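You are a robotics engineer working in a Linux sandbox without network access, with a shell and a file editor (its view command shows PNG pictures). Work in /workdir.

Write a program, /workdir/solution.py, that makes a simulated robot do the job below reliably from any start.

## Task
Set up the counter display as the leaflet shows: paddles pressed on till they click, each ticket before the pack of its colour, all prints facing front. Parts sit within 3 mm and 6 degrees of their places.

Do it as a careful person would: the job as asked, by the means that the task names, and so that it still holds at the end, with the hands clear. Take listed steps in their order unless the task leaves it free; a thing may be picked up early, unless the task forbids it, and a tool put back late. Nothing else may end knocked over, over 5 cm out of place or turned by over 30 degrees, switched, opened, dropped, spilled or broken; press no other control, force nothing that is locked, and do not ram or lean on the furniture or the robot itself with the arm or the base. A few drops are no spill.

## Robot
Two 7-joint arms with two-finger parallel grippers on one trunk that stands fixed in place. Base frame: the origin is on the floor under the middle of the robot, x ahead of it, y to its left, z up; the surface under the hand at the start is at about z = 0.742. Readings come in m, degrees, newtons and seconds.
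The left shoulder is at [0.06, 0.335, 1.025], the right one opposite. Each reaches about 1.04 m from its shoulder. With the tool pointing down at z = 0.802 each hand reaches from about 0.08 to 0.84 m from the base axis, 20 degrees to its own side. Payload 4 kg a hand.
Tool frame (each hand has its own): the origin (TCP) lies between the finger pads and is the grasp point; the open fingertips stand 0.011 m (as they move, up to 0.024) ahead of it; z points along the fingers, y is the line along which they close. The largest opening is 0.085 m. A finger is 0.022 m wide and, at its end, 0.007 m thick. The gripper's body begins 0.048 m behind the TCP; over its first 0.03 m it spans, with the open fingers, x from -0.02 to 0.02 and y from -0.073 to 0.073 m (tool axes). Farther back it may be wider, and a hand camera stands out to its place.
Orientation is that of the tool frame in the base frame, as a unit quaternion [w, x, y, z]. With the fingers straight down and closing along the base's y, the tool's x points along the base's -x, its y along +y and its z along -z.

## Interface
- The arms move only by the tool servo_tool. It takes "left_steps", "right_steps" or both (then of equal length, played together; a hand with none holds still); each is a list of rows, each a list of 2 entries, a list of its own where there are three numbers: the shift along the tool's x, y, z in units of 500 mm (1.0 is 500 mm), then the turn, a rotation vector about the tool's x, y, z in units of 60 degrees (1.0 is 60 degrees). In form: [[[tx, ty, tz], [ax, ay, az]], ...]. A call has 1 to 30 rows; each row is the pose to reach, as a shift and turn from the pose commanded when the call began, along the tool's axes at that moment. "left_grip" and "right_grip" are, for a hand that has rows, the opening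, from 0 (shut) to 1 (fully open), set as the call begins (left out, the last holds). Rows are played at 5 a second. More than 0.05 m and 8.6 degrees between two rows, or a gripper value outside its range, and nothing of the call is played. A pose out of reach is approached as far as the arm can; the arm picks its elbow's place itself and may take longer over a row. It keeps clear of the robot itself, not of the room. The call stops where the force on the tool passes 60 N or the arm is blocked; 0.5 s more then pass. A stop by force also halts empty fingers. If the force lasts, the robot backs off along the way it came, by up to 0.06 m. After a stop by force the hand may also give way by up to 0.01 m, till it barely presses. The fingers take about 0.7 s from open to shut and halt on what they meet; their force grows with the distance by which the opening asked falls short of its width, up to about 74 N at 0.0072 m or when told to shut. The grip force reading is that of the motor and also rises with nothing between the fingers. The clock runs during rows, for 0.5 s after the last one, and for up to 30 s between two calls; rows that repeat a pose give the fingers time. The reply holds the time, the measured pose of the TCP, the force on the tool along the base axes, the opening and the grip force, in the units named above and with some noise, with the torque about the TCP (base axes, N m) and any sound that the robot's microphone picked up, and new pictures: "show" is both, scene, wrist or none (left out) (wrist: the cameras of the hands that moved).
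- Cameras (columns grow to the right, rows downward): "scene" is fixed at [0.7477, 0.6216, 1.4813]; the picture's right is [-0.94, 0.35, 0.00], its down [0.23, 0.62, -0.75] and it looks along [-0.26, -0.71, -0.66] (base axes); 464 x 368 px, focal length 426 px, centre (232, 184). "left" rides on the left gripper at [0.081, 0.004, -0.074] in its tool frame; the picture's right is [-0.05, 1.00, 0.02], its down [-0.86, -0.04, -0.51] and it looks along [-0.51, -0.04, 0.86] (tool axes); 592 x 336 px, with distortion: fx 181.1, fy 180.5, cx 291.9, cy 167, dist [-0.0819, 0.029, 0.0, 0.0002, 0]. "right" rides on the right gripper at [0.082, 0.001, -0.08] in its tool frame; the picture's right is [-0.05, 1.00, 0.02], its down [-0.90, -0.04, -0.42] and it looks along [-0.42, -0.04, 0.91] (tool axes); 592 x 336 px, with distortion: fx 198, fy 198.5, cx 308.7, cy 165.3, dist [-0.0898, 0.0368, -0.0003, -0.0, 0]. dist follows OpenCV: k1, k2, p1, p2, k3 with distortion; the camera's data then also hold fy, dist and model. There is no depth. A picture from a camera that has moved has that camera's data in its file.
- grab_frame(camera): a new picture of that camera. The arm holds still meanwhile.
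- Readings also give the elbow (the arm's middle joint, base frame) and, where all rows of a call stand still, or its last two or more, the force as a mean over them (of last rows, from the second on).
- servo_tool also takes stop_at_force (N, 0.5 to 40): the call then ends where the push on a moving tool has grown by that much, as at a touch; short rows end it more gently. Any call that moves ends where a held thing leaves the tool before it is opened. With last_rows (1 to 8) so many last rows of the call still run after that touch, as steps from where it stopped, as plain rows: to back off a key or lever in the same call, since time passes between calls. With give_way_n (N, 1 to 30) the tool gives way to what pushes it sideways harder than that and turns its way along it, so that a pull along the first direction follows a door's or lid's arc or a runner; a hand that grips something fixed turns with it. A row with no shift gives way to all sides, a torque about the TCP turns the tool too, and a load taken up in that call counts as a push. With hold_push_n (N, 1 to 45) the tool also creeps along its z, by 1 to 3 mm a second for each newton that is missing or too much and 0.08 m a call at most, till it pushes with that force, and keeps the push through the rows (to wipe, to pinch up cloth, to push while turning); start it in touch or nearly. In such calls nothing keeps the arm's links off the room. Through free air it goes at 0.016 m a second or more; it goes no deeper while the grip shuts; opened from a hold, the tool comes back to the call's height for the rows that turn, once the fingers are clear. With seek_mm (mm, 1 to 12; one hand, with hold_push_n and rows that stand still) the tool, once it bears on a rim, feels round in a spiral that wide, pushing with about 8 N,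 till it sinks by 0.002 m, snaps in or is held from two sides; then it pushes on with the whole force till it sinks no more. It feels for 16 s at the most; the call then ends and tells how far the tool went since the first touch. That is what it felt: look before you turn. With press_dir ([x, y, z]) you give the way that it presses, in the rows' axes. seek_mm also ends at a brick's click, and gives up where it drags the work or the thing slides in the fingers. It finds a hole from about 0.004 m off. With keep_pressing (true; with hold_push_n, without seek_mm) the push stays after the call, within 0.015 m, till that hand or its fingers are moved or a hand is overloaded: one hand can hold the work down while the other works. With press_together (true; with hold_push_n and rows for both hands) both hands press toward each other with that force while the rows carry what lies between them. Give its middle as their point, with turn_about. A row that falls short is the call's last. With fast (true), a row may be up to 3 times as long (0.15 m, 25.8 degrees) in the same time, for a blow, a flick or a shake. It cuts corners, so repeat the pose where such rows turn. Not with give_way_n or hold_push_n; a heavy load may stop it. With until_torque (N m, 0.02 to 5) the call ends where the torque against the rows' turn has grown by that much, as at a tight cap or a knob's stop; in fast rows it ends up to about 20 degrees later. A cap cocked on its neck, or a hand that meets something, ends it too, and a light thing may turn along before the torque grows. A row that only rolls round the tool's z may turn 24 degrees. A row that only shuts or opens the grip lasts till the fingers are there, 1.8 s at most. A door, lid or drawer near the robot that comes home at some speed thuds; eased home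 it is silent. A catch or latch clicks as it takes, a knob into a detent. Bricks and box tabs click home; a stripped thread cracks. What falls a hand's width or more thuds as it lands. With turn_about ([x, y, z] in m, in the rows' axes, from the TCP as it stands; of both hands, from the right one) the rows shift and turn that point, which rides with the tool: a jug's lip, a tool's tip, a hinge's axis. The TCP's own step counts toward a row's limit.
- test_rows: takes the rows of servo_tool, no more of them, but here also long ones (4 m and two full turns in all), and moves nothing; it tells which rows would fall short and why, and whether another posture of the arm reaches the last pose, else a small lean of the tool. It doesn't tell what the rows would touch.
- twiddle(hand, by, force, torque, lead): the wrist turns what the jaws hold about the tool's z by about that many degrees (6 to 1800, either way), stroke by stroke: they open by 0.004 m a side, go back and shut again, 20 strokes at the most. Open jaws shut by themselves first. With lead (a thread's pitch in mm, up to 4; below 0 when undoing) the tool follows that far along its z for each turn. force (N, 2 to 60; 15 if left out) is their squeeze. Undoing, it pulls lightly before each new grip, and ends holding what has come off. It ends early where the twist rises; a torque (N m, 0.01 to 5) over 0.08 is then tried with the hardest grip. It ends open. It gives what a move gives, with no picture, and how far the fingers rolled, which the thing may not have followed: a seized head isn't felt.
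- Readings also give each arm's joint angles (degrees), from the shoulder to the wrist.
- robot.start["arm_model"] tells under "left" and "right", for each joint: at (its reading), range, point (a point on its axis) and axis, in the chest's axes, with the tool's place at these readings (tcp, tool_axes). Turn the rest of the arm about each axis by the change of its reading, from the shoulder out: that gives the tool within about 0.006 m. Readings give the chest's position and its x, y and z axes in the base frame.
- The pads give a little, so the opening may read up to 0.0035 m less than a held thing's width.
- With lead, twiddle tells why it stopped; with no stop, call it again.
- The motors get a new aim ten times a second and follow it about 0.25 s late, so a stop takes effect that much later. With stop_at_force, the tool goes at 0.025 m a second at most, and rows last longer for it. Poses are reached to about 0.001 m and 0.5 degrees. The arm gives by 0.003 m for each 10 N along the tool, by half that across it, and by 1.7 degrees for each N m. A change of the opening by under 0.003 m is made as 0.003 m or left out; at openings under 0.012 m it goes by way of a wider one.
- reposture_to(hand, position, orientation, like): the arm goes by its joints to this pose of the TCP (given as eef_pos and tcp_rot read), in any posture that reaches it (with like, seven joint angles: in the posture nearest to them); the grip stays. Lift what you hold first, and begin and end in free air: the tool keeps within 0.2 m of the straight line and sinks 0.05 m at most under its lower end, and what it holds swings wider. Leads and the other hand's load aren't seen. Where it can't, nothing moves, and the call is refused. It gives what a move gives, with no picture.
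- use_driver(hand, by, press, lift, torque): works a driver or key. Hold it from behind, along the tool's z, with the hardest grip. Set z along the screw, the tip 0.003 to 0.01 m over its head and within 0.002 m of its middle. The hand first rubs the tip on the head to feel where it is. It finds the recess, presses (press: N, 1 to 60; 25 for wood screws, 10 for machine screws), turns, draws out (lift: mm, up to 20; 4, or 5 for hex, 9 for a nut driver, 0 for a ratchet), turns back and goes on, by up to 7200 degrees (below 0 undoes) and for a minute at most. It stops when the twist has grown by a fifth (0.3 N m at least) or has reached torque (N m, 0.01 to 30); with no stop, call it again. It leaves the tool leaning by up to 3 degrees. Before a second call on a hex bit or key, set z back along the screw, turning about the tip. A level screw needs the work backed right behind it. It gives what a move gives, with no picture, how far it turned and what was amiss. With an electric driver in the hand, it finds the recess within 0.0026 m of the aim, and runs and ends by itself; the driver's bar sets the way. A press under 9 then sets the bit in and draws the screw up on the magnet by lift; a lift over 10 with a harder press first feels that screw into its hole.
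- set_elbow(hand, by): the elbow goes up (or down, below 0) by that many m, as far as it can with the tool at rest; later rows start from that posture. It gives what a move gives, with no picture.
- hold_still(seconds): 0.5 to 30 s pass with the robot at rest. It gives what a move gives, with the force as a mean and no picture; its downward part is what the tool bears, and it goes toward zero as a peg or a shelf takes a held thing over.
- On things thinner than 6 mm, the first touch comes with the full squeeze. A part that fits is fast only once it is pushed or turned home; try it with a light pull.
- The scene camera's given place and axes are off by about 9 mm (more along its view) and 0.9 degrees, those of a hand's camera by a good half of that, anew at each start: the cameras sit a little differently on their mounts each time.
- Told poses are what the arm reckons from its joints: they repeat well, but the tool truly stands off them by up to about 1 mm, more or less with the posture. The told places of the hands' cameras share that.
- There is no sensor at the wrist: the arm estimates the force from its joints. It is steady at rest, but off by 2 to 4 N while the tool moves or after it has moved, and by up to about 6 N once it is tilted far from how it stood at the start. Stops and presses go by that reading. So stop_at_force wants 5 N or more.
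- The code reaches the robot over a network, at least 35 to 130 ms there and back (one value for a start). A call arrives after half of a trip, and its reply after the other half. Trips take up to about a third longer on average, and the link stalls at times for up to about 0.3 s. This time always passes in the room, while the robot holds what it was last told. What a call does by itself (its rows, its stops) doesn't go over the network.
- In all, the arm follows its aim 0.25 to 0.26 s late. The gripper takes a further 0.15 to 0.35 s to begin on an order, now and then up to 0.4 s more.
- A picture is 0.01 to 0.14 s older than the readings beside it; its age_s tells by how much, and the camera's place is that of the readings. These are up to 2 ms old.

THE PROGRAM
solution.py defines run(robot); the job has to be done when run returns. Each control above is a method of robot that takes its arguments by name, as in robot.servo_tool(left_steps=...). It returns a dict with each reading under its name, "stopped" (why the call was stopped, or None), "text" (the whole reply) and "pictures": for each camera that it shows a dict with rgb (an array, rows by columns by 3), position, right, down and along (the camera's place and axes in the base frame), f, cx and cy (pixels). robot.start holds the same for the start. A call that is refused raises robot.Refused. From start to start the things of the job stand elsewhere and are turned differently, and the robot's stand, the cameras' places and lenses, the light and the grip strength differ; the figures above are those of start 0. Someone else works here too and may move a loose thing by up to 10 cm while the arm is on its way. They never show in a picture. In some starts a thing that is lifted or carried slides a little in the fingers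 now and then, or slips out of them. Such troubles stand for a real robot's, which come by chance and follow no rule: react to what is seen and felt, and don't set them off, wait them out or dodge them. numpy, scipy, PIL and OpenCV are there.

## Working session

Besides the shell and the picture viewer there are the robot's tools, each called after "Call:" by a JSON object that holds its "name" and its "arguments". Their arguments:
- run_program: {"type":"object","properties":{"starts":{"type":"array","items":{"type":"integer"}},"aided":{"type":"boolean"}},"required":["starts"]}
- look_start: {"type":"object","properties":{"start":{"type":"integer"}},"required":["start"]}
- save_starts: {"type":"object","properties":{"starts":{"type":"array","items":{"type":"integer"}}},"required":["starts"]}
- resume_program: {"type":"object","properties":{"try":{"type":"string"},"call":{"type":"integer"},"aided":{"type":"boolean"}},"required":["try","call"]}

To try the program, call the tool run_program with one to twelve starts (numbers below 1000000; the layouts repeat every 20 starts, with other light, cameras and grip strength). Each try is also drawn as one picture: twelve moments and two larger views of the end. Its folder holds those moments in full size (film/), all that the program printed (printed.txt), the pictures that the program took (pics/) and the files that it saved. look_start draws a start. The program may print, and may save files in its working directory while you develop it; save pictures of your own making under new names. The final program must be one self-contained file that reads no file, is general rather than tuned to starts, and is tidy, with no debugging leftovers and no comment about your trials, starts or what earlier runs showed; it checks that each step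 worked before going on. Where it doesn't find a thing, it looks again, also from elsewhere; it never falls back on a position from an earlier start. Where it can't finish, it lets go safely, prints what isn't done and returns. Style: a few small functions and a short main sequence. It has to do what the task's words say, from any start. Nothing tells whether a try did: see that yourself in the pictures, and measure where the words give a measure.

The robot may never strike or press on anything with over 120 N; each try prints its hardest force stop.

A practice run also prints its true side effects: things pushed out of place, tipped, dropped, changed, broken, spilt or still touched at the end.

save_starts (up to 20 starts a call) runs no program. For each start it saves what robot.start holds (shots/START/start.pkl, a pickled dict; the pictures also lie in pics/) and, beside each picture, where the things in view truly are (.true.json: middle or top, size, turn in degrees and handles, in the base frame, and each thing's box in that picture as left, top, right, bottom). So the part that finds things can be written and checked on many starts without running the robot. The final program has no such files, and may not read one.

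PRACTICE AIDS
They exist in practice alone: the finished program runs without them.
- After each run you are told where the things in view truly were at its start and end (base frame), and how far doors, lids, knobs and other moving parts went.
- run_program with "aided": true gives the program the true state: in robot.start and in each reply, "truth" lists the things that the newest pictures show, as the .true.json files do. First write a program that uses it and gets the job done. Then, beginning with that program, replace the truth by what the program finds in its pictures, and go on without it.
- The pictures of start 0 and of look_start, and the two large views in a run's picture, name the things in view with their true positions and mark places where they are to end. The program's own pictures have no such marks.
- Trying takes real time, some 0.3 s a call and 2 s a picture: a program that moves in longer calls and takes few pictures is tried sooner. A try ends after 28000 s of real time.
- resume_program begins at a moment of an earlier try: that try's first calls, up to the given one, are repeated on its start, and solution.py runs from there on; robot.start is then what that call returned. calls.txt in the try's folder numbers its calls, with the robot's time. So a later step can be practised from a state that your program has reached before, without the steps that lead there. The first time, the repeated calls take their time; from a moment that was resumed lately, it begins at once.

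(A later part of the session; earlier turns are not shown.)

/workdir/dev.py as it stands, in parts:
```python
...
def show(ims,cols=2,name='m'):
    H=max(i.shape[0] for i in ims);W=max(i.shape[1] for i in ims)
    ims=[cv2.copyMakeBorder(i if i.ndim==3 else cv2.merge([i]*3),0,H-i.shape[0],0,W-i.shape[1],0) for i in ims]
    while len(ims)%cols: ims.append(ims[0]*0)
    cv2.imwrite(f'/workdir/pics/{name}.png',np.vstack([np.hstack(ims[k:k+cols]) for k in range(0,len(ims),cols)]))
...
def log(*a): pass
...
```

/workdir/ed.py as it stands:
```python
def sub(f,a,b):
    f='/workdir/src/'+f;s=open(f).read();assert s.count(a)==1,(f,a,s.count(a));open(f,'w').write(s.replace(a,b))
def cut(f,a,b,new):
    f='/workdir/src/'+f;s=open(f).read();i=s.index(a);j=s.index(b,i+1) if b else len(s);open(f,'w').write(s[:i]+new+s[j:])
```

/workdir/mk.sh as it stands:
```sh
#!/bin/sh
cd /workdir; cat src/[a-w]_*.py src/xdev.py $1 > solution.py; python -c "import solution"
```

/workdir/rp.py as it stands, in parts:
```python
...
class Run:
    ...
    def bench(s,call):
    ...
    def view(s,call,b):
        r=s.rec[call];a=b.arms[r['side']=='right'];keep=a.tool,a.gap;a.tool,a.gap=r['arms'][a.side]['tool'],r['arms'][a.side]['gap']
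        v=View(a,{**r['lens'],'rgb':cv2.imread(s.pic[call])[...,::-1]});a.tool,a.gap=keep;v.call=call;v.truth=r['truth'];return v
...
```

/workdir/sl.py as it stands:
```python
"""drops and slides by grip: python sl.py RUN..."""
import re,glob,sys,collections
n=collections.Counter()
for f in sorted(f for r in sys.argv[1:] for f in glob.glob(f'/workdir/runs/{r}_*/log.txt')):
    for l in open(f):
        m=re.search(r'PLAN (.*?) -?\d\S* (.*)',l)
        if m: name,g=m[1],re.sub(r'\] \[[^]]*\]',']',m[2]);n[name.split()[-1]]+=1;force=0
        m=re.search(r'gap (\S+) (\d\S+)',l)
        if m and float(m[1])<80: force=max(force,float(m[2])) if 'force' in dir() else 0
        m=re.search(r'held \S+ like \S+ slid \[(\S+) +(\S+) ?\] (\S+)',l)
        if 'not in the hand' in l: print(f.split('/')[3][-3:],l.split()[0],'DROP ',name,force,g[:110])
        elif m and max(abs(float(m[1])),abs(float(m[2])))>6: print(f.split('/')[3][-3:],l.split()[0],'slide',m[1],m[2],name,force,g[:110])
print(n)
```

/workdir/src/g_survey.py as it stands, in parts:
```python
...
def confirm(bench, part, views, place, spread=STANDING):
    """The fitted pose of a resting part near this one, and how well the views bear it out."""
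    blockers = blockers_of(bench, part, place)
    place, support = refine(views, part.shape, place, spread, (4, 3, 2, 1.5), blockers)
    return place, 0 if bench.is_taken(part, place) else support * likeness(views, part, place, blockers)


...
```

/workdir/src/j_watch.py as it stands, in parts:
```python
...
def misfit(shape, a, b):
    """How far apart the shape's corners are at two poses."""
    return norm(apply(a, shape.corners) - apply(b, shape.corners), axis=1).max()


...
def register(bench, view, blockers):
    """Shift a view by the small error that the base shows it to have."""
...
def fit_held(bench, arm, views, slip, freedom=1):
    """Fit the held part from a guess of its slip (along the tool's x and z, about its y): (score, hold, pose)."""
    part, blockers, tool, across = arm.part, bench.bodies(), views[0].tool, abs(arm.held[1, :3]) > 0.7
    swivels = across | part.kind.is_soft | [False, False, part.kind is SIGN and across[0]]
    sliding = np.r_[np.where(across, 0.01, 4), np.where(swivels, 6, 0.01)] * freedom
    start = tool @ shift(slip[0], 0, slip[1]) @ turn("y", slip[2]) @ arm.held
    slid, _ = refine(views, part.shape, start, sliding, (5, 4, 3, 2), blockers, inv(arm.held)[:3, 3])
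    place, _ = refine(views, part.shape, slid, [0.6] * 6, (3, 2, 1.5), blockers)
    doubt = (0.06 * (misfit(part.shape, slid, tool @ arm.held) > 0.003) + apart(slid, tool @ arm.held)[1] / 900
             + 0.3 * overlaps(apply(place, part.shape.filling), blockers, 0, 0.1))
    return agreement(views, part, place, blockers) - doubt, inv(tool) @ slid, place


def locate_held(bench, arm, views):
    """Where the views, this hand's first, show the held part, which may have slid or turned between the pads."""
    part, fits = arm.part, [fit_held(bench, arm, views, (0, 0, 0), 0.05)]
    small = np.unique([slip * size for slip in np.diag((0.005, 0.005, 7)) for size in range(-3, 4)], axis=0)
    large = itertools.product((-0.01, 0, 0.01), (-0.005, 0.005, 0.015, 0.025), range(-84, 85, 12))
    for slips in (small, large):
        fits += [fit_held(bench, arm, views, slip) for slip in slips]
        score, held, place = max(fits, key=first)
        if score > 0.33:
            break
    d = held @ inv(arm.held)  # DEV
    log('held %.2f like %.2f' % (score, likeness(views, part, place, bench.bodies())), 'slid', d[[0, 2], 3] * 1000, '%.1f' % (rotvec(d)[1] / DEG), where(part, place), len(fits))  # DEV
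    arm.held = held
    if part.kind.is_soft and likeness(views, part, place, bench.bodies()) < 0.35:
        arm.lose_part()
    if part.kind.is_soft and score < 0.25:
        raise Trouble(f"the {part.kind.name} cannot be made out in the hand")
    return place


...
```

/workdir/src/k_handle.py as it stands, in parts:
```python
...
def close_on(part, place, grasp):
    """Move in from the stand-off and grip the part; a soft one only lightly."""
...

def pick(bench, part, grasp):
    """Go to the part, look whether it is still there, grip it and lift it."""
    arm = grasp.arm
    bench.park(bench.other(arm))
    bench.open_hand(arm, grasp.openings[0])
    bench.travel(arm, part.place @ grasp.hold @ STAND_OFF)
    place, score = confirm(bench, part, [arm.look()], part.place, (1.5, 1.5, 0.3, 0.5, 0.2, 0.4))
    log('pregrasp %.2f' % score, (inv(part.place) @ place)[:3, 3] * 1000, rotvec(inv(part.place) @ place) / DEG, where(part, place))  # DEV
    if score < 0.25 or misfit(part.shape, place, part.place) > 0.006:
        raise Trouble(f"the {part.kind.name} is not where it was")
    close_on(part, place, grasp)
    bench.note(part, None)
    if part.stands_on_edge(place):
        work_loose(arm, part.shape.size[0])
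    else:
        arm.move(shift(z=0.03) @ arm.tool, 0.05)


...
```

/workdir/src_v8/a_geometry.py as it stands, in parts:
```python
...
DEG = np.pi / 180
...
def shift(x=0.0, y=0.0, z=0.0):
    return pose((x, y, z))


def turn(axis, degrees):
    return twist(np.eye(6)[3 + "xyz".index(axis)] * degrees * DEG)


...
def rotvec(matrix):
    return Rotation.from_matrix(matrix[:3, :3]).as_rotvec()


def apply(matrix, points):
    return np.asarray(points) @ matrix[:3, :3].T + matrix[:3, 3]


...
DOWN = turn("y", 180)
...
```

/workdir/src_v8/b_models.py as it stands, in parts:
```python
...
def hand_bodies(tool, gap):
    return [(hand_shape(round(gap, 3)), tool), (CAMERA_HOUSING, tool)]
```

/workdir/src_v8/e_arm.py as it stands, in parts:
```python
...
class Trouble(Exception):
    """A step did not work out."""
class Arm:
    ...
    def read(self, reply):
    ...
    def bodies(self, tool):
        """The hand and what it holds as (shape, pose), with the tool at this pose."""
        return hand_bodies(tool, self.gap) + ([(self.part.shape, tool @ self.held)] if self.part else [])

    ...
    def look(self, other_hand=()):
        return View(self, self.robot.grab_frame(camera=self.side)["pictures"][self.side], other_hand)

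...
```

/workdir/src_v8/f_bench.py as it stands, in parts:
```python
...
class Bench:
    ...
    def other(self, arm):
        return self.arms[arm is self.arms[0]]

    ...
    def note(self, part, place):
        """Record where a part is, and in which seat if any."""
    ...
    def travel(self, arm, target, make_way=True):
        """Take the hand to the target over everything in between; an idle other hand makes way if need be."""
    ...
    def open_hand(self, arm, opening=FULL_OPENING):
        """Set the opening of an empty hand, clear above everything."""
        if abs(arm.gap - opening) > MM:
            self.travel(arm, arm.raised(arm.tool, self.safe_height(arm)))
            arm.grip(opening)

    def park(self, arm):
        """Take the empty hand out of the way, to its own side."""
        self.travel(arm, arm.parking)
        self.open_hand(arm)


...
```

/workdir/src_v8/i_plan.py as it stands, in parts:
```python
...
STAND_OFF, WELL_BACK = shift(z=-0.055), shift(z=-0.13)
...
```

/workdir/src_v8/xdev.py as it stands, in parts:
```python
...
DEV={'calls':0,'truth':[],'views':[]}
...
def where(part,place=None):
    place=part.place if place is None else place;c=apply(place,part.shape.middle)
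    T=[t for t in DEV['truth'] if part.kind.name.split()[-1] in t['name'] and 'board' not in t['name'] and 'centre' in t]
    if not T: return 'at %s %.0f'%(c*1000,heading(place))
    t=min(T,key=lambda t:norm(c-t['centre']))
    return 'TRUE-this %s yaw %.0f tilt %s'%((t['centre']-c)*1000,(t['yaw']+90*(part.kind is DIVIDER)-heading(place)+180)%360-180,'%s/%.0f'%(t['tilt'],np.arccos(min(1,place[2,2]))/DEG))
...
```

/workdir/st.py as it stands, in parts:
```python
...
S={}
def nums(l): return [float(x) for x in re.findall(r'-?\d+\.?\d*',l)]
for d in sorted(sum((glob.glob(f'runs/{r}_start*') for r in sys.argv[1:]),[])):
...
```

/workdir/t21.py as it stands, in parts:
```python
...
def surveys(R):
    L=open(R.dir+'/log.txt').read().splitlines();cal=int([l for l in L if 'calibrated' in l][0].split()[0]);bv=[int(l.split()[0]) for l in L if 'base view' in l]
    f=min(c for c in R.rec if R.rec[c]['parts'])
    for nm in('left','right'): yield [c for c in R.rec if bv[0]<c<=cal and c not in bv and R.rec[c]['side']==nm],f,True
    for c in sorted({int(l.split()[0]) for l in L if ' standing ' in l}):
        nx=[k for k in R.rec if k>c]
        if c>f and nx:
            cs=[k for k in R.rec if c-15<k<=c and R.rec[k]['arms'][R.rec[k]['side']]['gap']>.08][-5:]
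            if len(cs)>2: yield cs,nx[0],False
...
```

```bash
cd /workdir && python - <<'E'
from rp import *
ims=[]
for n,cs in (('020_start159',(457,461,464,474)),('021_start159',(10,13,20,23))):
    R=Run(n)
    for c in cs:
        i=cv2.imread(R.pic[c])[::-1,::-1][0:240,215:415];i=cv2.resize(i,None,fx=2.2,fy=2.2,interpolation=cv2.INTER_CUBIC)
        i=np.uint8(255*(i/255)**.55);cv2.putText(i,f'{n[:3]}:{c}',(5,20),0,.7,(0,255,255),2);ims.append(i)
show(ims,4)
E
```

```text
(no output)
```

View /workdir/pics/m.png

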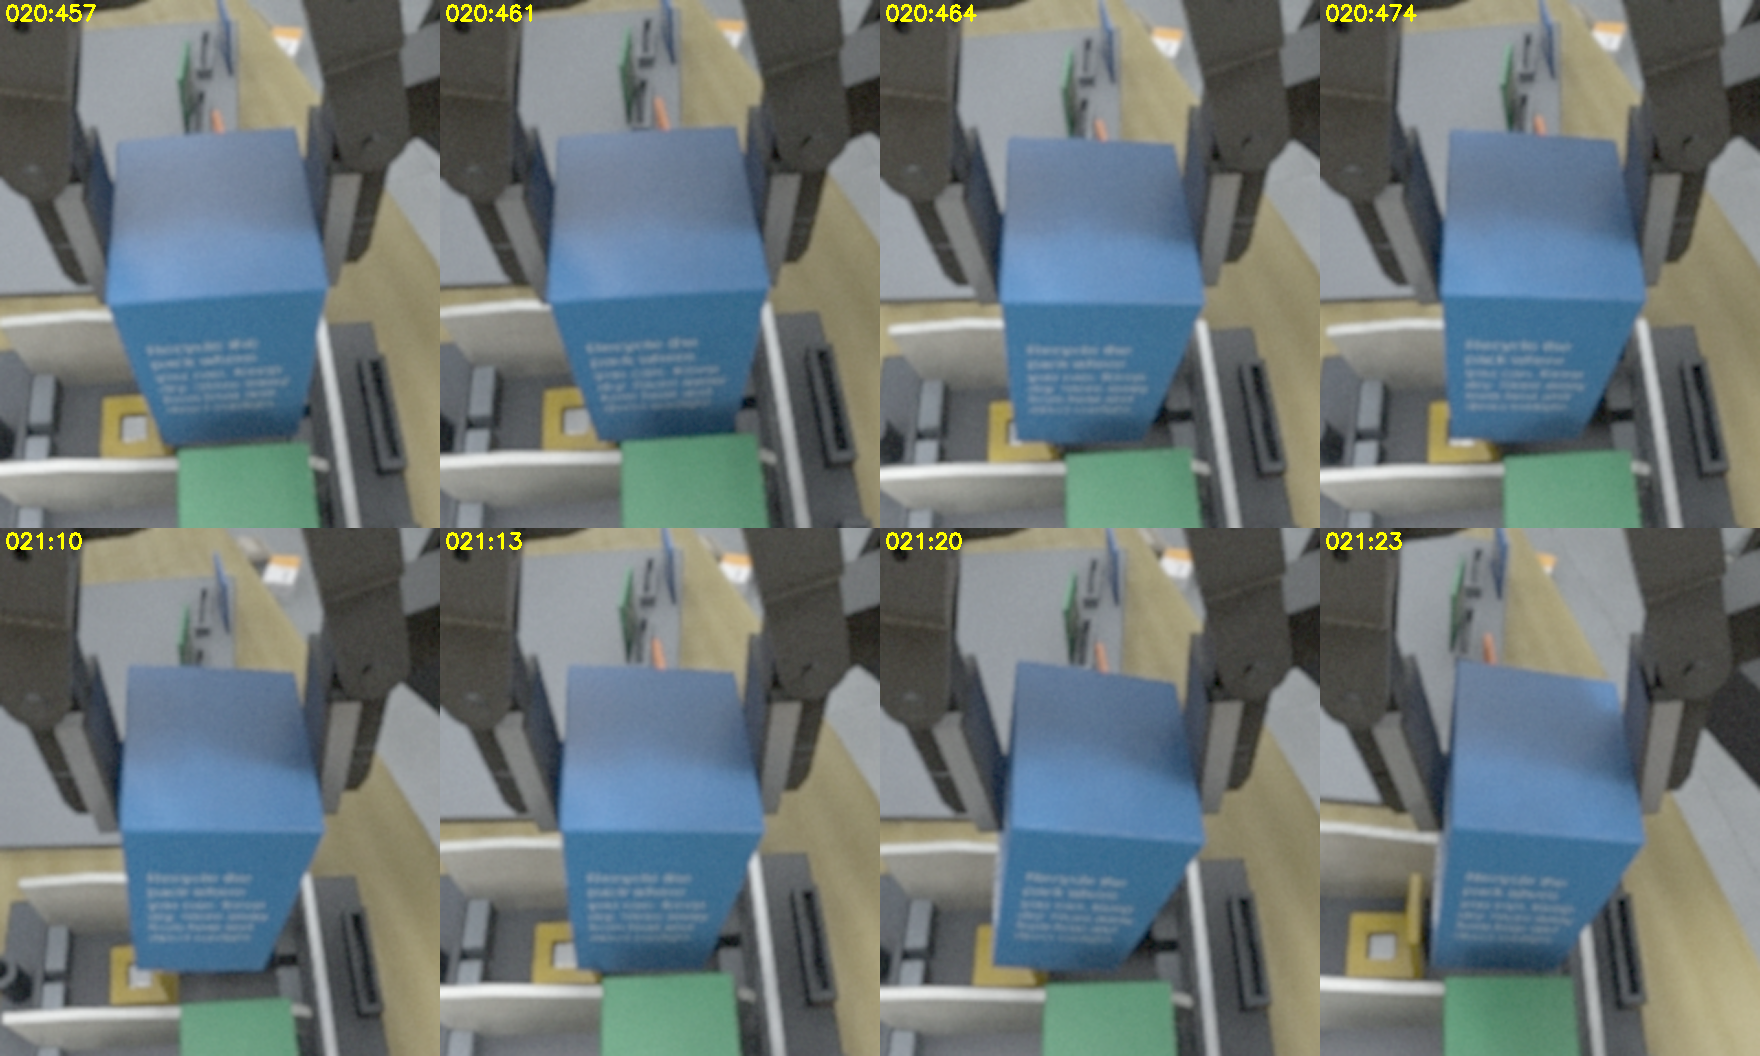

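```bash
cd /workdir && python - <<'E'
from ed import *
f='j_watch.py'
sub(f,'''    """Fit the held part from a guess of its slip (along the tool's x and z, about its y): (score, hold, pose)."""''',
'''    """Fit the held part from a guess of its slip (along the tool's x and z, about its y and x): (score, hold, pose)."""''')
sub(f,"np.where(across, 0.01, 4)","np.where(across, 1 if part.kind.is_soft else 0.01, 4)")
sub(f,'''@ turn("y", slip[2]) @ arm.held''','''@ turn("y", slip[2]) @ turn("x", slip[3]) @ arm.held''')
sub(f,"np.diag((0.005, 0.005, 7)) for size in range(-3, 4)], axis=0)","steps for size in range(-3, 4)], axis=0)")
sub(f,"    small = np.unique([slip * size for slip in","    steps = np.diag((0.005, 0.005, 7, 6 * part.kind.is_soft))    # in a light grip the fingertips can tilt\n    small = np.unique([step * size for step in")
sub(f,"range(-84, 85, 12))","range(-84, 85, 12), [0])")
E
cat > t25.py <<'E'
"""replay pack held fits (pose against the goal)"""
from rp import *
import dev,re
LOG=[];dev.where=lambda *a:'';dev.log=lambda *a:LOG.append(a)
def replay(name,calls,carry=False,quiet=False):
    R=Run(name);held=None;out=[]
    for c in calls:
        b=R.bench(c);V=[R.view(c-1,b),R.view(c,b)];arm=V[0].arm;o=V[1].arm
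        if carry and held is not None: arm.held=held
        V[0].other_hand=hand_bodies(o.tool,o.gap);V[1].other_hand=hand_bodies(arm.tool,arm.gap)
        for v in V: register(b,v,b.bodies(arm.part)[1:]+[(arm.part.shape,arm.tool@arm.held)])
        goal=[s.goal for s in b.seats if s.kind.name==arm.part.kind.name][0];sh=arm.part.shape
        try: P=locate_held(b,arm,V)
        except Trouble as t: print(name,c,t);continue
        held=arm.held;d=inv(b.base@goal)@P;out.append(np.r_[float(LOG[-1][0].split()[1]),d[:3,3]*1000,rotvec(d)/DEG])
        if not quiet: print(name[9:],c,LOG[-1][0],(d[:3,3]*1000).round(1),(rotvec(d)/DEG).round(1))
    return out
E
OMP_NUM_THREADS=1 python - <<'E' 2>&1 | tail -60
from t25 import *
np.set_printoptions(precision=2,suppress=True)
replay('020_start159',[455,458,462,465,468,472,475,527,530,534,537])
replay('021_start159',[11,14,18,21,24,28])
A=[]
for d in sorted(glob.glob('runs/019*')+glob.glob('runs/020*')):
    k=None;cs=[]
    for l in open(d+'/log.txt'):
        if 'PLAN' in l: k='pack' in l
        if k and ' DOWN ' in l:
            v=[float(x) for x in re.findall(r'-?\d+\.?\d*',l)]
            if abs(v[3])<1.3: cs.append(int(v[0]))
    A+=replay(d[5:],cs,quiet=True)
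A=np.array(A);print(len(A),A.mean(0),A.std(0),A.min(0),A.max(0),sep='\n')
E
```

```text
Traceback (most recent call last):
  File "<stdin>", line 3, in <module>
  File "/workdir/t25.py", line 13, in replay
    try: P=locate_held(b,arm,V)
           ~~~~~~~~~~~^^^^^^^^^
  File "<string>", line 1648, in locate_held
  File "<string>", line 1638, in fit_held
IndexError: tuple index out of range
```

```bash
cd /workdir && python - <<'E'
from ed import *
sub('j_watch.py',"views, (0, 0, 0), 0.05)","views, np.zeros(4), 0.05)")
E
cat > t26.py <<'E'
from t25 import *
np.set_printoptions(precision=2,suppress=True)
replay('020_start159',[455,458,462,465,468,472,475,527,530,534,537])
replay('021_start159',[11,14,18,21,24,28])
A=[]
for d in sorted(glob.glob('runs/019*')+glob.glob('runs/020*')):
    k=None;cs=[]
    for l in open(d+'/log.txt'):
        if 'PLAN' in l: k='pack' in l
        if k and ' DOWN ' in l:
            v=[float(x) for x in re.findall(r'-?\d+\.?\d*',l)]
            if abs(v[3])<1.3: cs.append(int(v[0]))
    A+=replay(d[5:],cs,quiet=True)
A=np.array(A);print(len(A),A.mean(0),A.std(0),A.min(0),A.max(0),sep='\n')
E
OMP_NUM_THREADS=1 python t26.py 2>&1 | tail -40
```

```text
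159 455 held 0.79 like 1.00 [ 1.   0.8 80.9] [ 0.2 -0.1  0.2]
159 458 held 0.72 like 1.00 [ 0.3 -0.4 52.1] [ 0.2 -0.3  0.1]
159 462 held 0.73 like 1.00 [ 0.4  2.6 46.5] [ 1.9 -0.1  0.1]
159 465 held 0.56 like 1.00 [ 0.1 12.6 57.4] [ 8.9 -0.6  0.1]
159 468 held 0.53 like 1.00 [ 1.  13.  49.5] [ 8.9 -0.1 -0.1]
159 472 held 0.53 like 1.00 [ 0.8 12.9 44.9] [10.1 -0.2 -0.2]
159 475 held 0.56 like 1.00 [ 0.9 13.8 58.1] [10.8  0.  -0.1]
159 527 held 0.48 like 1.00 [ 1.2 10.5 44. ] [ 9.6 -0.2 -1.5]
020_start159 530 the blue pack cannot be made out in the hand
020_start159 534 the blue pack cannot be made out in the hand
020_start159 537 the blue pack cannot be made out in the hand
159 11 held 0.58 like 1.00 [-0.9  7.9 79.4] [8.8 0.1 0.1]
159 14 held 0.53 like 1.00 [ 0.1  7.2 51.9] [ 9.  -0.4  1.4]
159 18 held 0.52 like 1.00 [ 0.4  9.4 44.8] [10.1 -0.3  1.7]
159 21 held 0.50 like 1.00 [ 0.4 15.6 57.7] [15.  -0.   1.9]
159 24 held 0.53 like 1.00 [ 0.  -3.2 51.6] [ 1.3  0.1 -0.1]
159 28 held 0.54 like 1.00 [ 1.8 -0.9  0.8] [ 0.6 -0.5 -2.2]
71
[ 0.66 -0.44 -0.13  0.17 -0.13  0.19  0.04]
[0.08 0.59 0.69 0.31 0.39 0.29 0.44]
[ 0.46 -1.84 -1.84 -0.79 -1.25 -0.28 -1.19]
[0.87 1.1  1.14 0.86 0.62 1.63 1.56]
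```

```bash
cd /workdir && grep -v '# DEV' -h src/[a-w]_*.py | awk 'length>120'; python - <<'E'
from ed import *
sub('j_watch.py','''Fit the held part from a guess of its slip (along the tool's x and z, about its y and x): (score, hold, pose).''','''Fit the held part from a guessed slip (along the tool's x and z, about its y and x): (score, hold, pose).''')
E
./mk.sh /tmp/res.py
```

```text
(no output)
```

Call:
{"name": "resume_program", "arguments": {"try": "020_start159", "call": 463}}

```text
start 159: the program ran to its end; ended at 1170 s after 165 calls; force stops 0; side effects: none; picture: runs/022_start159/film.png
truly, at the start (base frame, m): divider middle [0.534, 0.18, 0.778], turned 78.0 degrees; divider middle [0.527, 0.142, 0.778], turned 78.0 degrees; divider middle [0.519, 0.104, 0.778], turned 78.0 degrees; divider middle [0.511, 0.081, 0.778], turned 84.0 degrees; cell pack middle [0.417, -0.525, 0.79], turned -107.0 degrees; orange ticket middle [0.364, -0.406, 0.772], turned -112.0 degrees; tea light pack middle [0.448, -0.434, 0.788], turned 145.0 degrees; green ticket middle [0.345, -0.482, 0.772], turned -125.0 degrees; night bulb pack middle [0.362, -0.579, 0.791], turned -37.0 degrees; blue ticket middle [0.293, -0.521, 0.772], turned 68.0 degrees; front fence middle [0.651, 0.057, 0.769], turned 78.0 degrees; header sign middle [0.509, -0.576, 0.827], turned -123.0 degrees; paddle middle [0.447, 0.022, 0.775], turned 98.0 degrees; paddle middle [0.503, -0.008, 0.775], turned 120.0 degrees; paddle middle [0.577, 0.009, 0.775], turned 147.0 degrees; display base middle [0.492, -0.227, 0.763], turned -118.0 degrees
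truly, at the end (base frame, m): divider middle [0.475, -0.268, 0.781], turned -118.0 degrees; divider middle [0.447, -0.321, 0.781], turned -118.0 degrees; divider middle [0.545, -0.137, 0.781], turned -118.0 degrees; divider middle [0.517, -0.19, 0.781], turned -118.0 degrees; cell pack middle [0.498, -0.146, 0.794], turned -118.0 degrees; orange ticket middle [0.453, -0.121, 0.776], turned -118.0 degrees; tea light pack middle [0.47, -0.215, 0.792], turned -119.0 degrees; green ticket middle [0.417, -0.187, 0.776], turned -118.0 degrees; night bulb pack middle [0.437, -0.281, 0.795], turned -118.0 degrees; blue ticket middle [0.382, -0.253, 0.776], turned -119.0 degrees; front fence middle [0.439, -0.198, 0.772], turned -118.0 degrees; header sign middle [0.564, -0.265, 0.831], turned -118.0 degrees; paddle middle [0.472, -0.3, 0.779], turned -118.0 degrees; paddle middle [0.501, -0.232, 0.779], turned -118.0 degrees; goods board middle [0.425, -0.522, 0.761], turned -123.0 degrees; teal t-shirt middle [0.78, -0.768, 0.772], its own corners (two of the hem, then the upper outer ends) [[0.837, -0.8, 0.746], [0.829, -0.709, 0.746], [0.806, -0.675, 0.745], [0.804, -0.858, 0.745]], the middle of its top edge [0.688, -0.725, 0.746], 20% lying open
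The display is set up.
```

```bash
cd /workdir; ./mk.sh; python - <<'E'
import json,glob
t=json.load(open(glob.glob('shots/0/pics/*scene.true.json')[0]))
t=t if isinstance(t,list) else t.get('things',t)
for x in t:
    if 'fence' in str(x) or 'base' in str(x): print(x)
from rp import *
import re
ims=[]
for n in ('020_start147','020_start150','020_start137'):
    R=Run(n);L=open(R.dir+'/log.txt').read().splitlines();i=[k for k,l in enumerate(L) if 'PLAN fence' in l][0]
    c=int([l for l in L[i:] if ' held ' in l][0].split()[0])
    i=cv2.imread(R.pic[c])[::-1,::-1][90:260,150:450];ims.append(cv2.resize(i,None,fx=2.8,fy=2.8,interpolation=cv2.INTER_CUBIC))
c=int([l for l in L if 'leaflet' in l][0].split()[0]);i=cv2.imread(R.pic[c])[::-1,::-1][110:280,150:450];ims.append(cv2.resize(i,None,fx=2.8,fy=2.8,interpolation=cv2.INTER_CUBIC))
show(ims,2)
E
```

```text
{'name': 'front fence', 'centre': [0.7, 0.098, 0.767], 'size': [0.229, 0.004, 0.034], 'yaw': 68.0, 'tilt': 0, 'foot_top_z': [0.75, 0.784], 'box': [150, 240, 171, 344]}
```

View /workdir/pics/m.png

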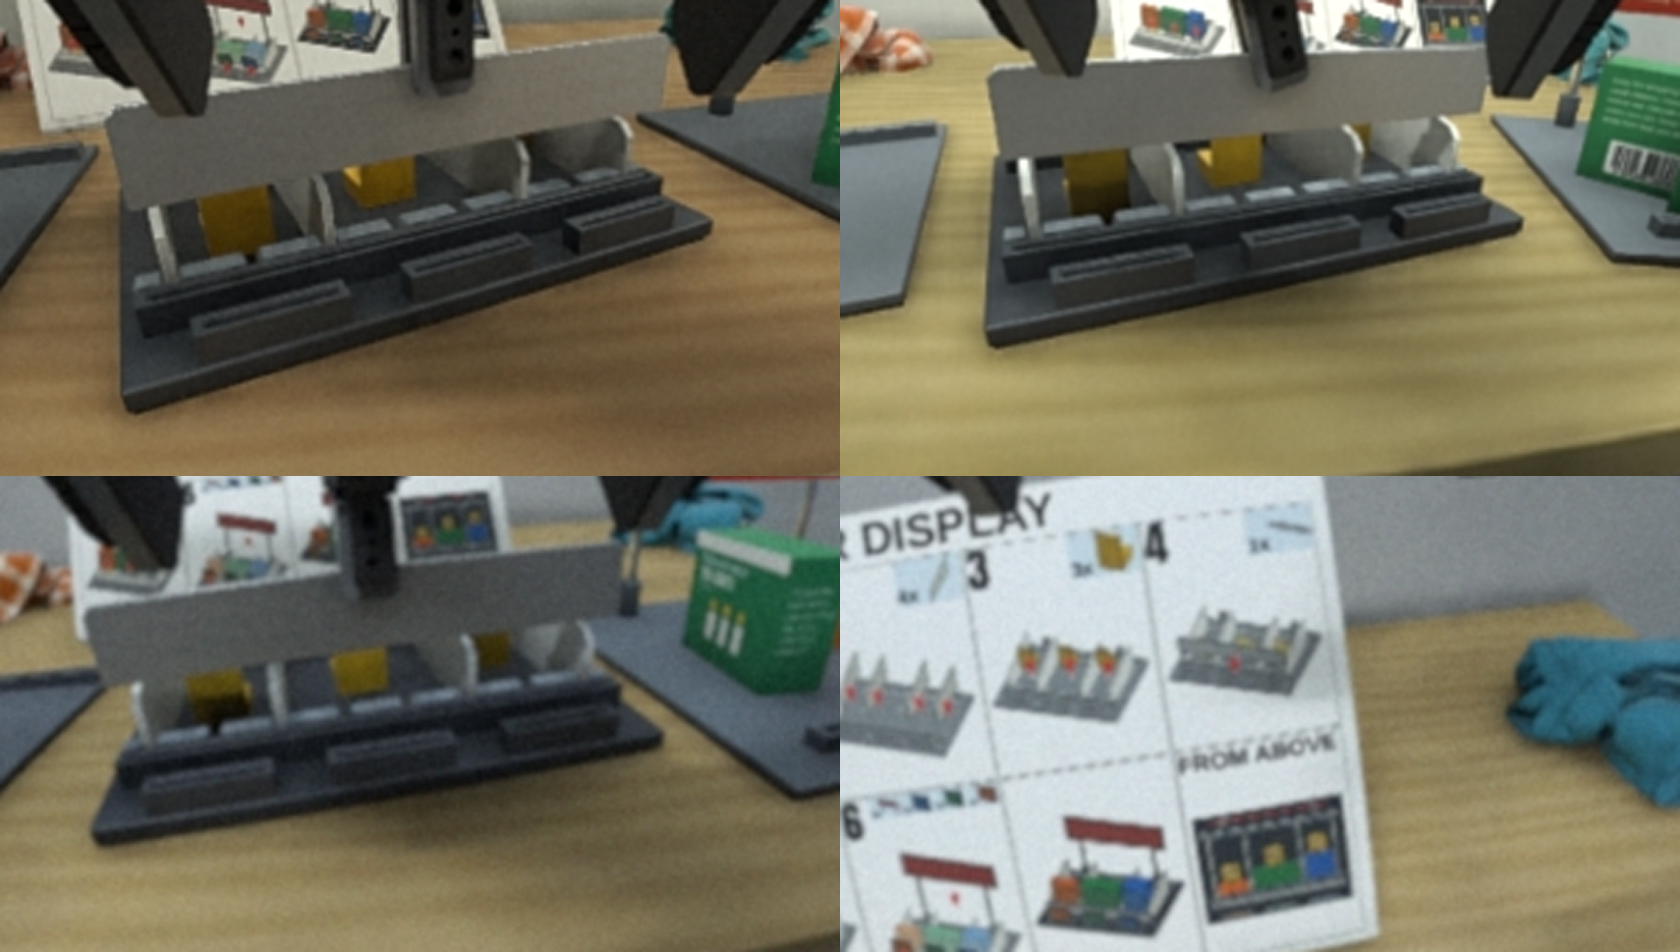

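```bash
cd /workdir && for s in 138 139 147; do echo == $s; grep -E 'TROUBLE|pregrasp 0\.[0-5]|found|PLAN' runs/020_start$s/log.txt | awk '$1>95' | grep -B2 -A3 'not where' | cut -c1-140; done; python sl.py 020 | cut -c1-130; grep -h -E 'SHOVE|BASE MOVED' runs/020*/log.txt runs/019*/log.txt| head; grep -c REPOSTURE runs/020*/log.txt | tr '\n' ' '
```

```text
== 138
206 ==== PLAN paddle 0.7 | l ('y', (0, 14, 6), 75, 0) [13.2 13.6 9.4] [51.1] | r ('y', (0, 0, 36), -15, 0) [-5.9 0. 57.1] [23.9]
214 pregrasp 0.00 [0.3 -0.4 -0. ] [0. -0. -0.] at [585.2 109. 758.3] -140
214 TROUBLE the paddle is not where it was
232 found paddle 1.00 sure True at [596.5 153.7 758. ] 70
232 ==== PLAN paddle 0.7 | l ('y', (0, 0, 36), 0, 0) [-0. 0. 44.4] [23.9 23.9]
271 ==== PLAN paddle 0.2 | l ('y', (0, 14, 6), 105, 0) [13.2 13.6 2.3] [51.1] | r ('y', (0, 0, 36), 15, 0) [3.7 0. 48.9] [23.9]
--
639 pregrasp 0.39 [0.4 1.3 0. ] [0.1 0. -0.3] at [324.6 -320.1 764.7] -87
664 ==== PLAN sign 0.6 | r ('y', (0, 0, 142), 0, 0) [-0. 0. 147.6] [23.9 23.9]
673 TROUBLE the sign is not where it was
691 ==== PLAN sign 0.7 | r ('y', (0, 0, 142), 0, 180) [-0. 0. 147.6] [23.9 23.9]
695 pregrasp 0.28 [-0.6 -0. 0. ] [0.1 0. 0. ] at [533.9 -413.3 822.9] -94
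== 139
524 ==== PLAN blue ticket 7.9 | r ('y', (0, 0, 35), -15, 0) [-6.7 0. 57.4] [23. 9.]
534 pregrasp 0.06 [-0. 0.9 -0. ] [-0. 0. 0.] at [293.2 -520.4 772.9] 67
534 TROUBLE the blue ticket is not where it was
553 found blue ticket 1.11 sure False at [305.1 -526.6 763. ] 59
563 ==== PLAN blue ticket 14.3 | r ('x', (0, 0, 16), 90, 0) [0. 20.8 14.8] [62.6] | l ('y', (0, 0, 35), 0, 0) [-0. 0. 55.3] [9.]
652 ==== PLAN sign 0.5 | r ('y', (0, 0, 142), 0, 0) [-0. 0. 141.] [23.7 23.7]
657 TROUBLE the sign is not where it was
675 ==== PLAN sign 0.5 | r ('y', (0, 0, 142), 0, 180) [-0. 0. 141.] [23.7 23.7]
== 147
362 ==== PLAN paddle 0.7 | l ('y', (0, 0, 36), 0, 0) [-0. 0. 47.6] [23.7 23.7]
371 pregrasp 0.00 [0.9 -0.5 0. ] [0. -0. 0.] at [685.8 222.7 775.5] -165
371 TROUBLE the paddle is not where it was
390 found paddle 1.02 sure True at [729.7 284.6 775.5] -163
390 ==== PLAN paddle 1.1 | l ('y', (0, 0, 36), 0, 180) [-0. 0. 47.6] [23.7 23.7]
431 ==== PLAN fence 1.6 | l ('y', (0, 0, 18), 0, 0) [-0. 0. 46.] [23.7 23.7]
138 547 DROP  green ticket 83.3 | r ('y', (0, 0, 35), 0, 0) [-0. 0. 53.4]
138 608 DROP  blue ticket 83.2 | l ('y', (0, 0, 35), -15, 180) [-6.7 0. 59. ]
145 353 DROP  fence 43.2 | l ('y', (0, 0, 18), 0, 180) [-0. 0. 46.5]
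149 222 DROP  divider 35.5 | l ('y', (48, 0, 44), 0, 0) [44.3 0. 66.5]
149 313 DROP  paddle 35.8 | l ('y', (0, 0, 36), 0, 0) [-0. 0. 47.6]
150 149 DROP  divider 86.5 | r ('y', (48, 0, 44), 15, 180) [47. 0. 49.9] | l ('y', (-22, 0, 35), -30, 0) [-25.1 0. 40.6]
150 653 slide -3.8 6.1 green ticket 85.1 | r ('y', (0, 0, 35), 0, 0) [-0. 0. 55.4]
150 661 slide -0.5 -9.4 green ticket 85.4 | r ('y', (0, 0, 35), 0, 0) [-0. 0. 55.4]
154 132 DROP  divider 73.4 | r ('y', (22, 0, 43), 0, 180) [21.2 0. 50.8]
154 198 DROP  divider 73.4 | l ('y', (-22, 0, 35), 0, 0) [-21.2 0. 53.1]
154 660 DROP  blue ticket 72.4 | r ('y', (0, 0, 35), 0, 0) [-0. 0. 56.6]
159 527 slide -0.6 10.4 blue pack 7.7 | r ('y', (0, 0, 71), 0, 0) [-0. 0. 77.9]
159 534 slide -6.2 22.6 blue pack 7.7 | r ('y', (0, 0, 71), 0, 0) [-0. 0. 77.9]
159 537 slide -1.8 28.9 blue pack 7.7 | r ('y', (0, 0, 71), 0, 0) [-0. 0. 77.9]
159 540 slide 8.8 16.4 blue pack 7.7 | r ('y', (0, 0, 71), 0, 0) [-0. 0. 77.9]
159 591 slide 9.3 13.5 blue pack 0.1 | l ('y', (0, 0, 71), -15, 180) [-4.4 0. 82.3]
159 597 slide -7.2 14.2 blue pack 0.3 | l ('y', (0, 0, 71), -15, 180) [-4.4 0. 82.3]
159 600 slide -9.3 21.8 blue pack 0.3 | l ('y', (0, 0, 71), -15, 180) [-4.4 0. 82.3]
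Counter({'divider': 52, 'pack': 41, 'paddle': 39, 'ticket': 37, 'fence': 13, 'sign': 13})
432 BASE MOVED [-1.1 1.5 0. ] 0.26027876263245464
493 BASE MOVED [0.6 -0.4 0. ] -0.6969771139637242
341 BASE MOVED [0.4 -0.5 -0. ] -0.7067091901149036
379 BASE MOVED [0.7 0.8 -0. ] 0.6419970917536981
444 BASE MOVED [-2.3 -0. 0. ] -0.13053658859389866
608 BASE MOVED [-1. 1.1 -0. ] -0.41244867283957626
runs/020_start136/log.txt:1 runs/020_start137/log.txt:0 runs/020_start138/log.txt:3 runs/020_start139/log.txt:0 runs/020_start145/log.txt:1 runs/020_start147/log.txt:0 runs/020_start149/log.txt:2 runs/020_start150/log.txt:0 runs/020_start153/log.txt:0 runs/020_start154/log.txt:1 runs/020_start158/log.txt:0 runs/020_start159/log.txt:1 
```

```bash
cd /workdir && grep -E '^(673|639|695) pregrasp' runs/020_start138/log.txt; grep -E '^6[57][0-9] pregrasp|^68[0-9] pregrasp' runs/020_start139/log.txt; grep -h pregrasp runs/01[679]*/log.txt runs/020*/log.txt | awk '$3<0.62{print $3}' | sort -n | tr '\n' ' '; python rp.py 1.4 2 020_start138 673 695 639 020_start139 657 2>&1 | tail -2
```

```text
639 pregrasp 0.39 [0.4 1.3 0. ] [0.1 0. -0.3] at [324.6 -320.1 764.7] -87
673 pregrasp -0.00 [0.3 -3.5 0. ] [-1. 0. -0.7] at [529. -412.1 823.4] -94
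695 pregrasp 0.28 [-0.6 -0. 0. ] [0.1 0. 0. ] at [533.9 -413.3 822.9] -94
657 pregrasp -0.00 [0.4 1.9 0. ] [0.1 -0. 0.1] at [510.8 -577.3 827.7] -123
679 pregrasp 0.93 [-0.5 -0.3 0. ] [0. -0. 0.] at [508. -574. 827.6] -123
-0.00 -0.00 0.00 0.00 0.00 0.00 0.06 0.08 0.14 0.16 0.18 0.26 0.28 0.37 0.37 0.39 0.39 0.40 0.41 0.43 0.43 0.44 0.48 0.49 0.52 0.56 0.56 0.61 
```

View /workdir/pics/m.png

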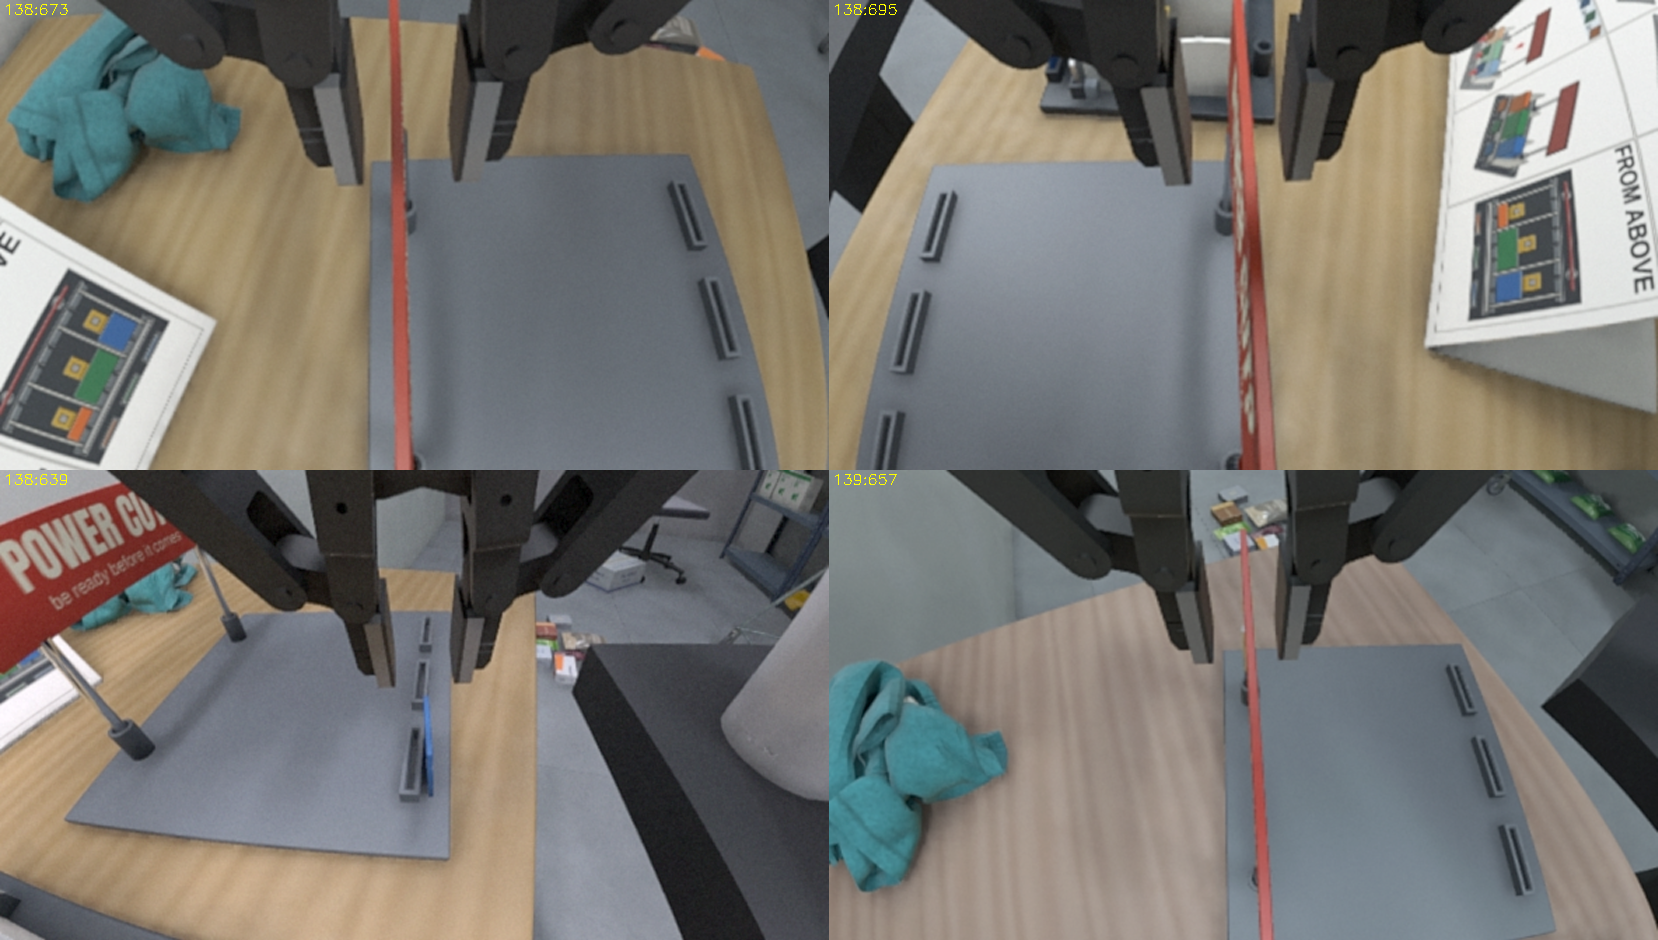

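```bash
cd /workdir && python - <<'E'
from ed import *
f='k_handle.py'
cut(f,"def pick(bench, part, grasp):","    bench.note(part, None)",'''def close_up(bench, part, view):
    """The part's pose as the hand that is about to grip it sees it."""
    fits = []
    for aside in (0, -0.002, 0.002, -0.004, 0.004):
        start = shift(*aside * view.tool[:3, 1]) @ part.place
        place, score = confirm(bench, part, [view], start, (1.5, 1.5, 0.3, 0.5, 0.2, 0.4))
        fits.append((score - 40 * abs(aside), place))
    score, place = max(fits, key=first)
    log('pregrasp %.2f' % score, (inv(part.place) @ place)[:3, 3] * 1000, rotvec(inv(part.place) @ place) / DEG, where(part, place))  # DEV
    if score < 0.25 or misfit(part.shape, place, part.place) > 0.007:
        raise Trouble(f"the {part.kind.name} is not where it was")
    return place


def pick(bench, part, grasp):
    """Go to the part, look whether it is still there, grip it and lift it."""
    arm = grasp.arm
    bench.park(bench.other(arm))
    bench.open_hand(arm, grasp.openings[0])
    bench.travel(arm, part.place @ grasp.hold @ STAND_OFF)
    place = close_up(bench, part, arm.look())
    close_on(part, place, grasp)
''')
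E
cat > t27.py <<'E'
"""replay pregrasp looks"""
from rp import *
import dev,re
LOG=[];dev.where=lambda *a:'';dev.log=lambda *a:LOG.append(a);n=0
for d in sorted(glob.glob('runs/019*')+glob.glob('runs/020*')+glob.glob('runs/017*')):
    R=Run(d[5:])
    for l in open(d+'/log.txt'):
        if ' pregrasp ' in l:
            v=[float(x) for x in re.findall(r'-?\d+\.?\d*',l)];c=int(v[0]);b=R.bench(c);n+=1
            p=min((p for p in b.parts if p.place is not None),key=lambda p:norm(apply(p.place,p.shape.middle)*1000-v[8:11]))
            try: close_up(b,p,R.view(c,b));ok=1
            except Trouble: ok=0
            h=LOG[-1]
            if not ok or norm(h[1]-v[2:5])>.6: print(d[-3:],c,p.kind.name,'was',v[1:5],'now',h[0][9:],h[1].round(1),'' if ok else 'REJECT')
print(n)
E
OMP_NUM_THREADS=1 python t27.py 2>&1 | tail -50
```

```text
114 325 paddle was [0.0, 0.5, -0.2, 0.0] now 0.00 [ 0.4 -0.2  0. ] REJECT
125 481 green ticket was [0.52, -0.4, 0.7, -0.0] now 0.56 [-0.3  2.6 -0. ] 
127 324 paddle was [0.16, 1.0, -0.3, -0.1] now 0.16 [ 1.  -0.2 -0.1] REJECT
127 809 paddle was [0.08, -1.1, 0.3, 0.0] now 0.08 [-1.1  0.3  0. ] REJECT
133 582 sign was [0.4, -0.0, -0.7, -0.0] now 0.43 [0.1 3.7 0. ] 
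134 678 sign was [0.18, 0.3, 0.0, -0.0] now 0.20 [ 0.2  2.2 -0. ] REJECT
138 214 paddle was [0.0, 0.3, -0.4, -0.0] now 0.00 [ 0.3 -0.4 -0. ] REJECT
138 603 blue ticket was [0.56, 0.4, 1.3, -0.0] now 0.73 [-0.6 -1.7 -0. ] 
138 639 blue ticket was [0.39, 0.4, 1.3, 0.0] now 0.69 [-0.8 -1.9 -0. ] 
138 673 sign was [-0.0, 0.3, -3.5, 0.0] now 0.74 [0.2 3.9 0.1] 
138 695 sign was [0.28, -0.6, -0.0, 0.0] now 0.66 [ 0.2  6.5 -0. ] 
139 534 blue ticket was [0.06, -0.0, 0.9, -0.0] now 0.06 [-0.   0.9 -0. ] REJECT
139 657 sign was [-0.0, 0.4, 1.9, 0.0] now 0.72 [-0.4 -2.8  0. ] 
147 371 paddle was [0.0, 0.9, -0.5, 0.0] now 0.00 [ 0.9 -0.5  0. ] REJECT
159 577 blue pack was [0.66, -1.2, 0.0, -0.2] now 0.69 [-1.3  3.6 -0.3] 
544
```

```bash
cd /workdir && python - <<'E'
from ed import *
sub('k_handle.py',"for aside in (0, -0.002, 0.002, -0.004, 0.004):","for aside in np.linspace(-0.006, 0.006, 7):")
sub('k_handle.py',"place, part.place) > 0.007:","place, part.place) > 0.008:")
E
./mk.sh; (OMP_NUM_THREADS=1 python mock.py 18 > /tmp/m7.txt 2>&1 & OMP_NUM_THREADS=1 python mock.py 9 > /tmp/m3.txt 2>&1; wait); tail -n 22 /tmp/m7.txt | cut -c1-140; tail -n 22 /tmp/m3.txt | cut -c1-140; grep -c CRASH /tmp/mock18/log.txt /tmp/mock9/log.txt; rm -rf src_v9; cp -r src src_v9
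```

```text
The display is set up.
sim 862 s, cpu 297 s hits 13
blue tick [ 80 -92  -1] 0; cell pack [-80 -37  -1] 0; divider [112   5  -1] 90; divider [-112    5   -1] 90; divider [-48   5  -1] 90; divid
The display is set up.
sim 826 s, cpu 235 s hits 12
blue tick [ 80 -92  -1] -0; cell pack [-80 -37  -1] -0; divider [48  5 -1] 90; divider [-48   5  -1] 90; divider [-112    5   -1] 90; divide
/tmp/mock18/log.txt:0
/tmp/mock9/log.txt:0
```

```bash
cd /workdir && ls && wc -l solution.py && ./mk.sh && wc -l solution.py && ls runs | tail -5
```

```text
cal
dev.py
ed.py
fin.sh
lg.sh
mk.sh
mkdrop.py
mkres.py
mock.py
old
pics
recal.py
rp.py
runs
sh.py
shots
sl.py
solution.py
src
src_v1
src_v2
src_v3
src_v4
src_v5
src_v6
src_v7
src_v8
src_v9
st.py
start0
t10.py
t11.py
t12.py
t13.py
t14.py
t15.py
t16.py
t17.py
t18.py
t19.py
t20.py
t21.py
t22.py
t23.py
t24.py
t25.py
t26.py
t27.py
t3.py
t4.py
t5.py
t6.py
t7.py
t8.py
t9.py
tr.py
1993 solution.py
1993 solution.py
020_start154
020_start158
020_start159
021_start159
022_start159
```

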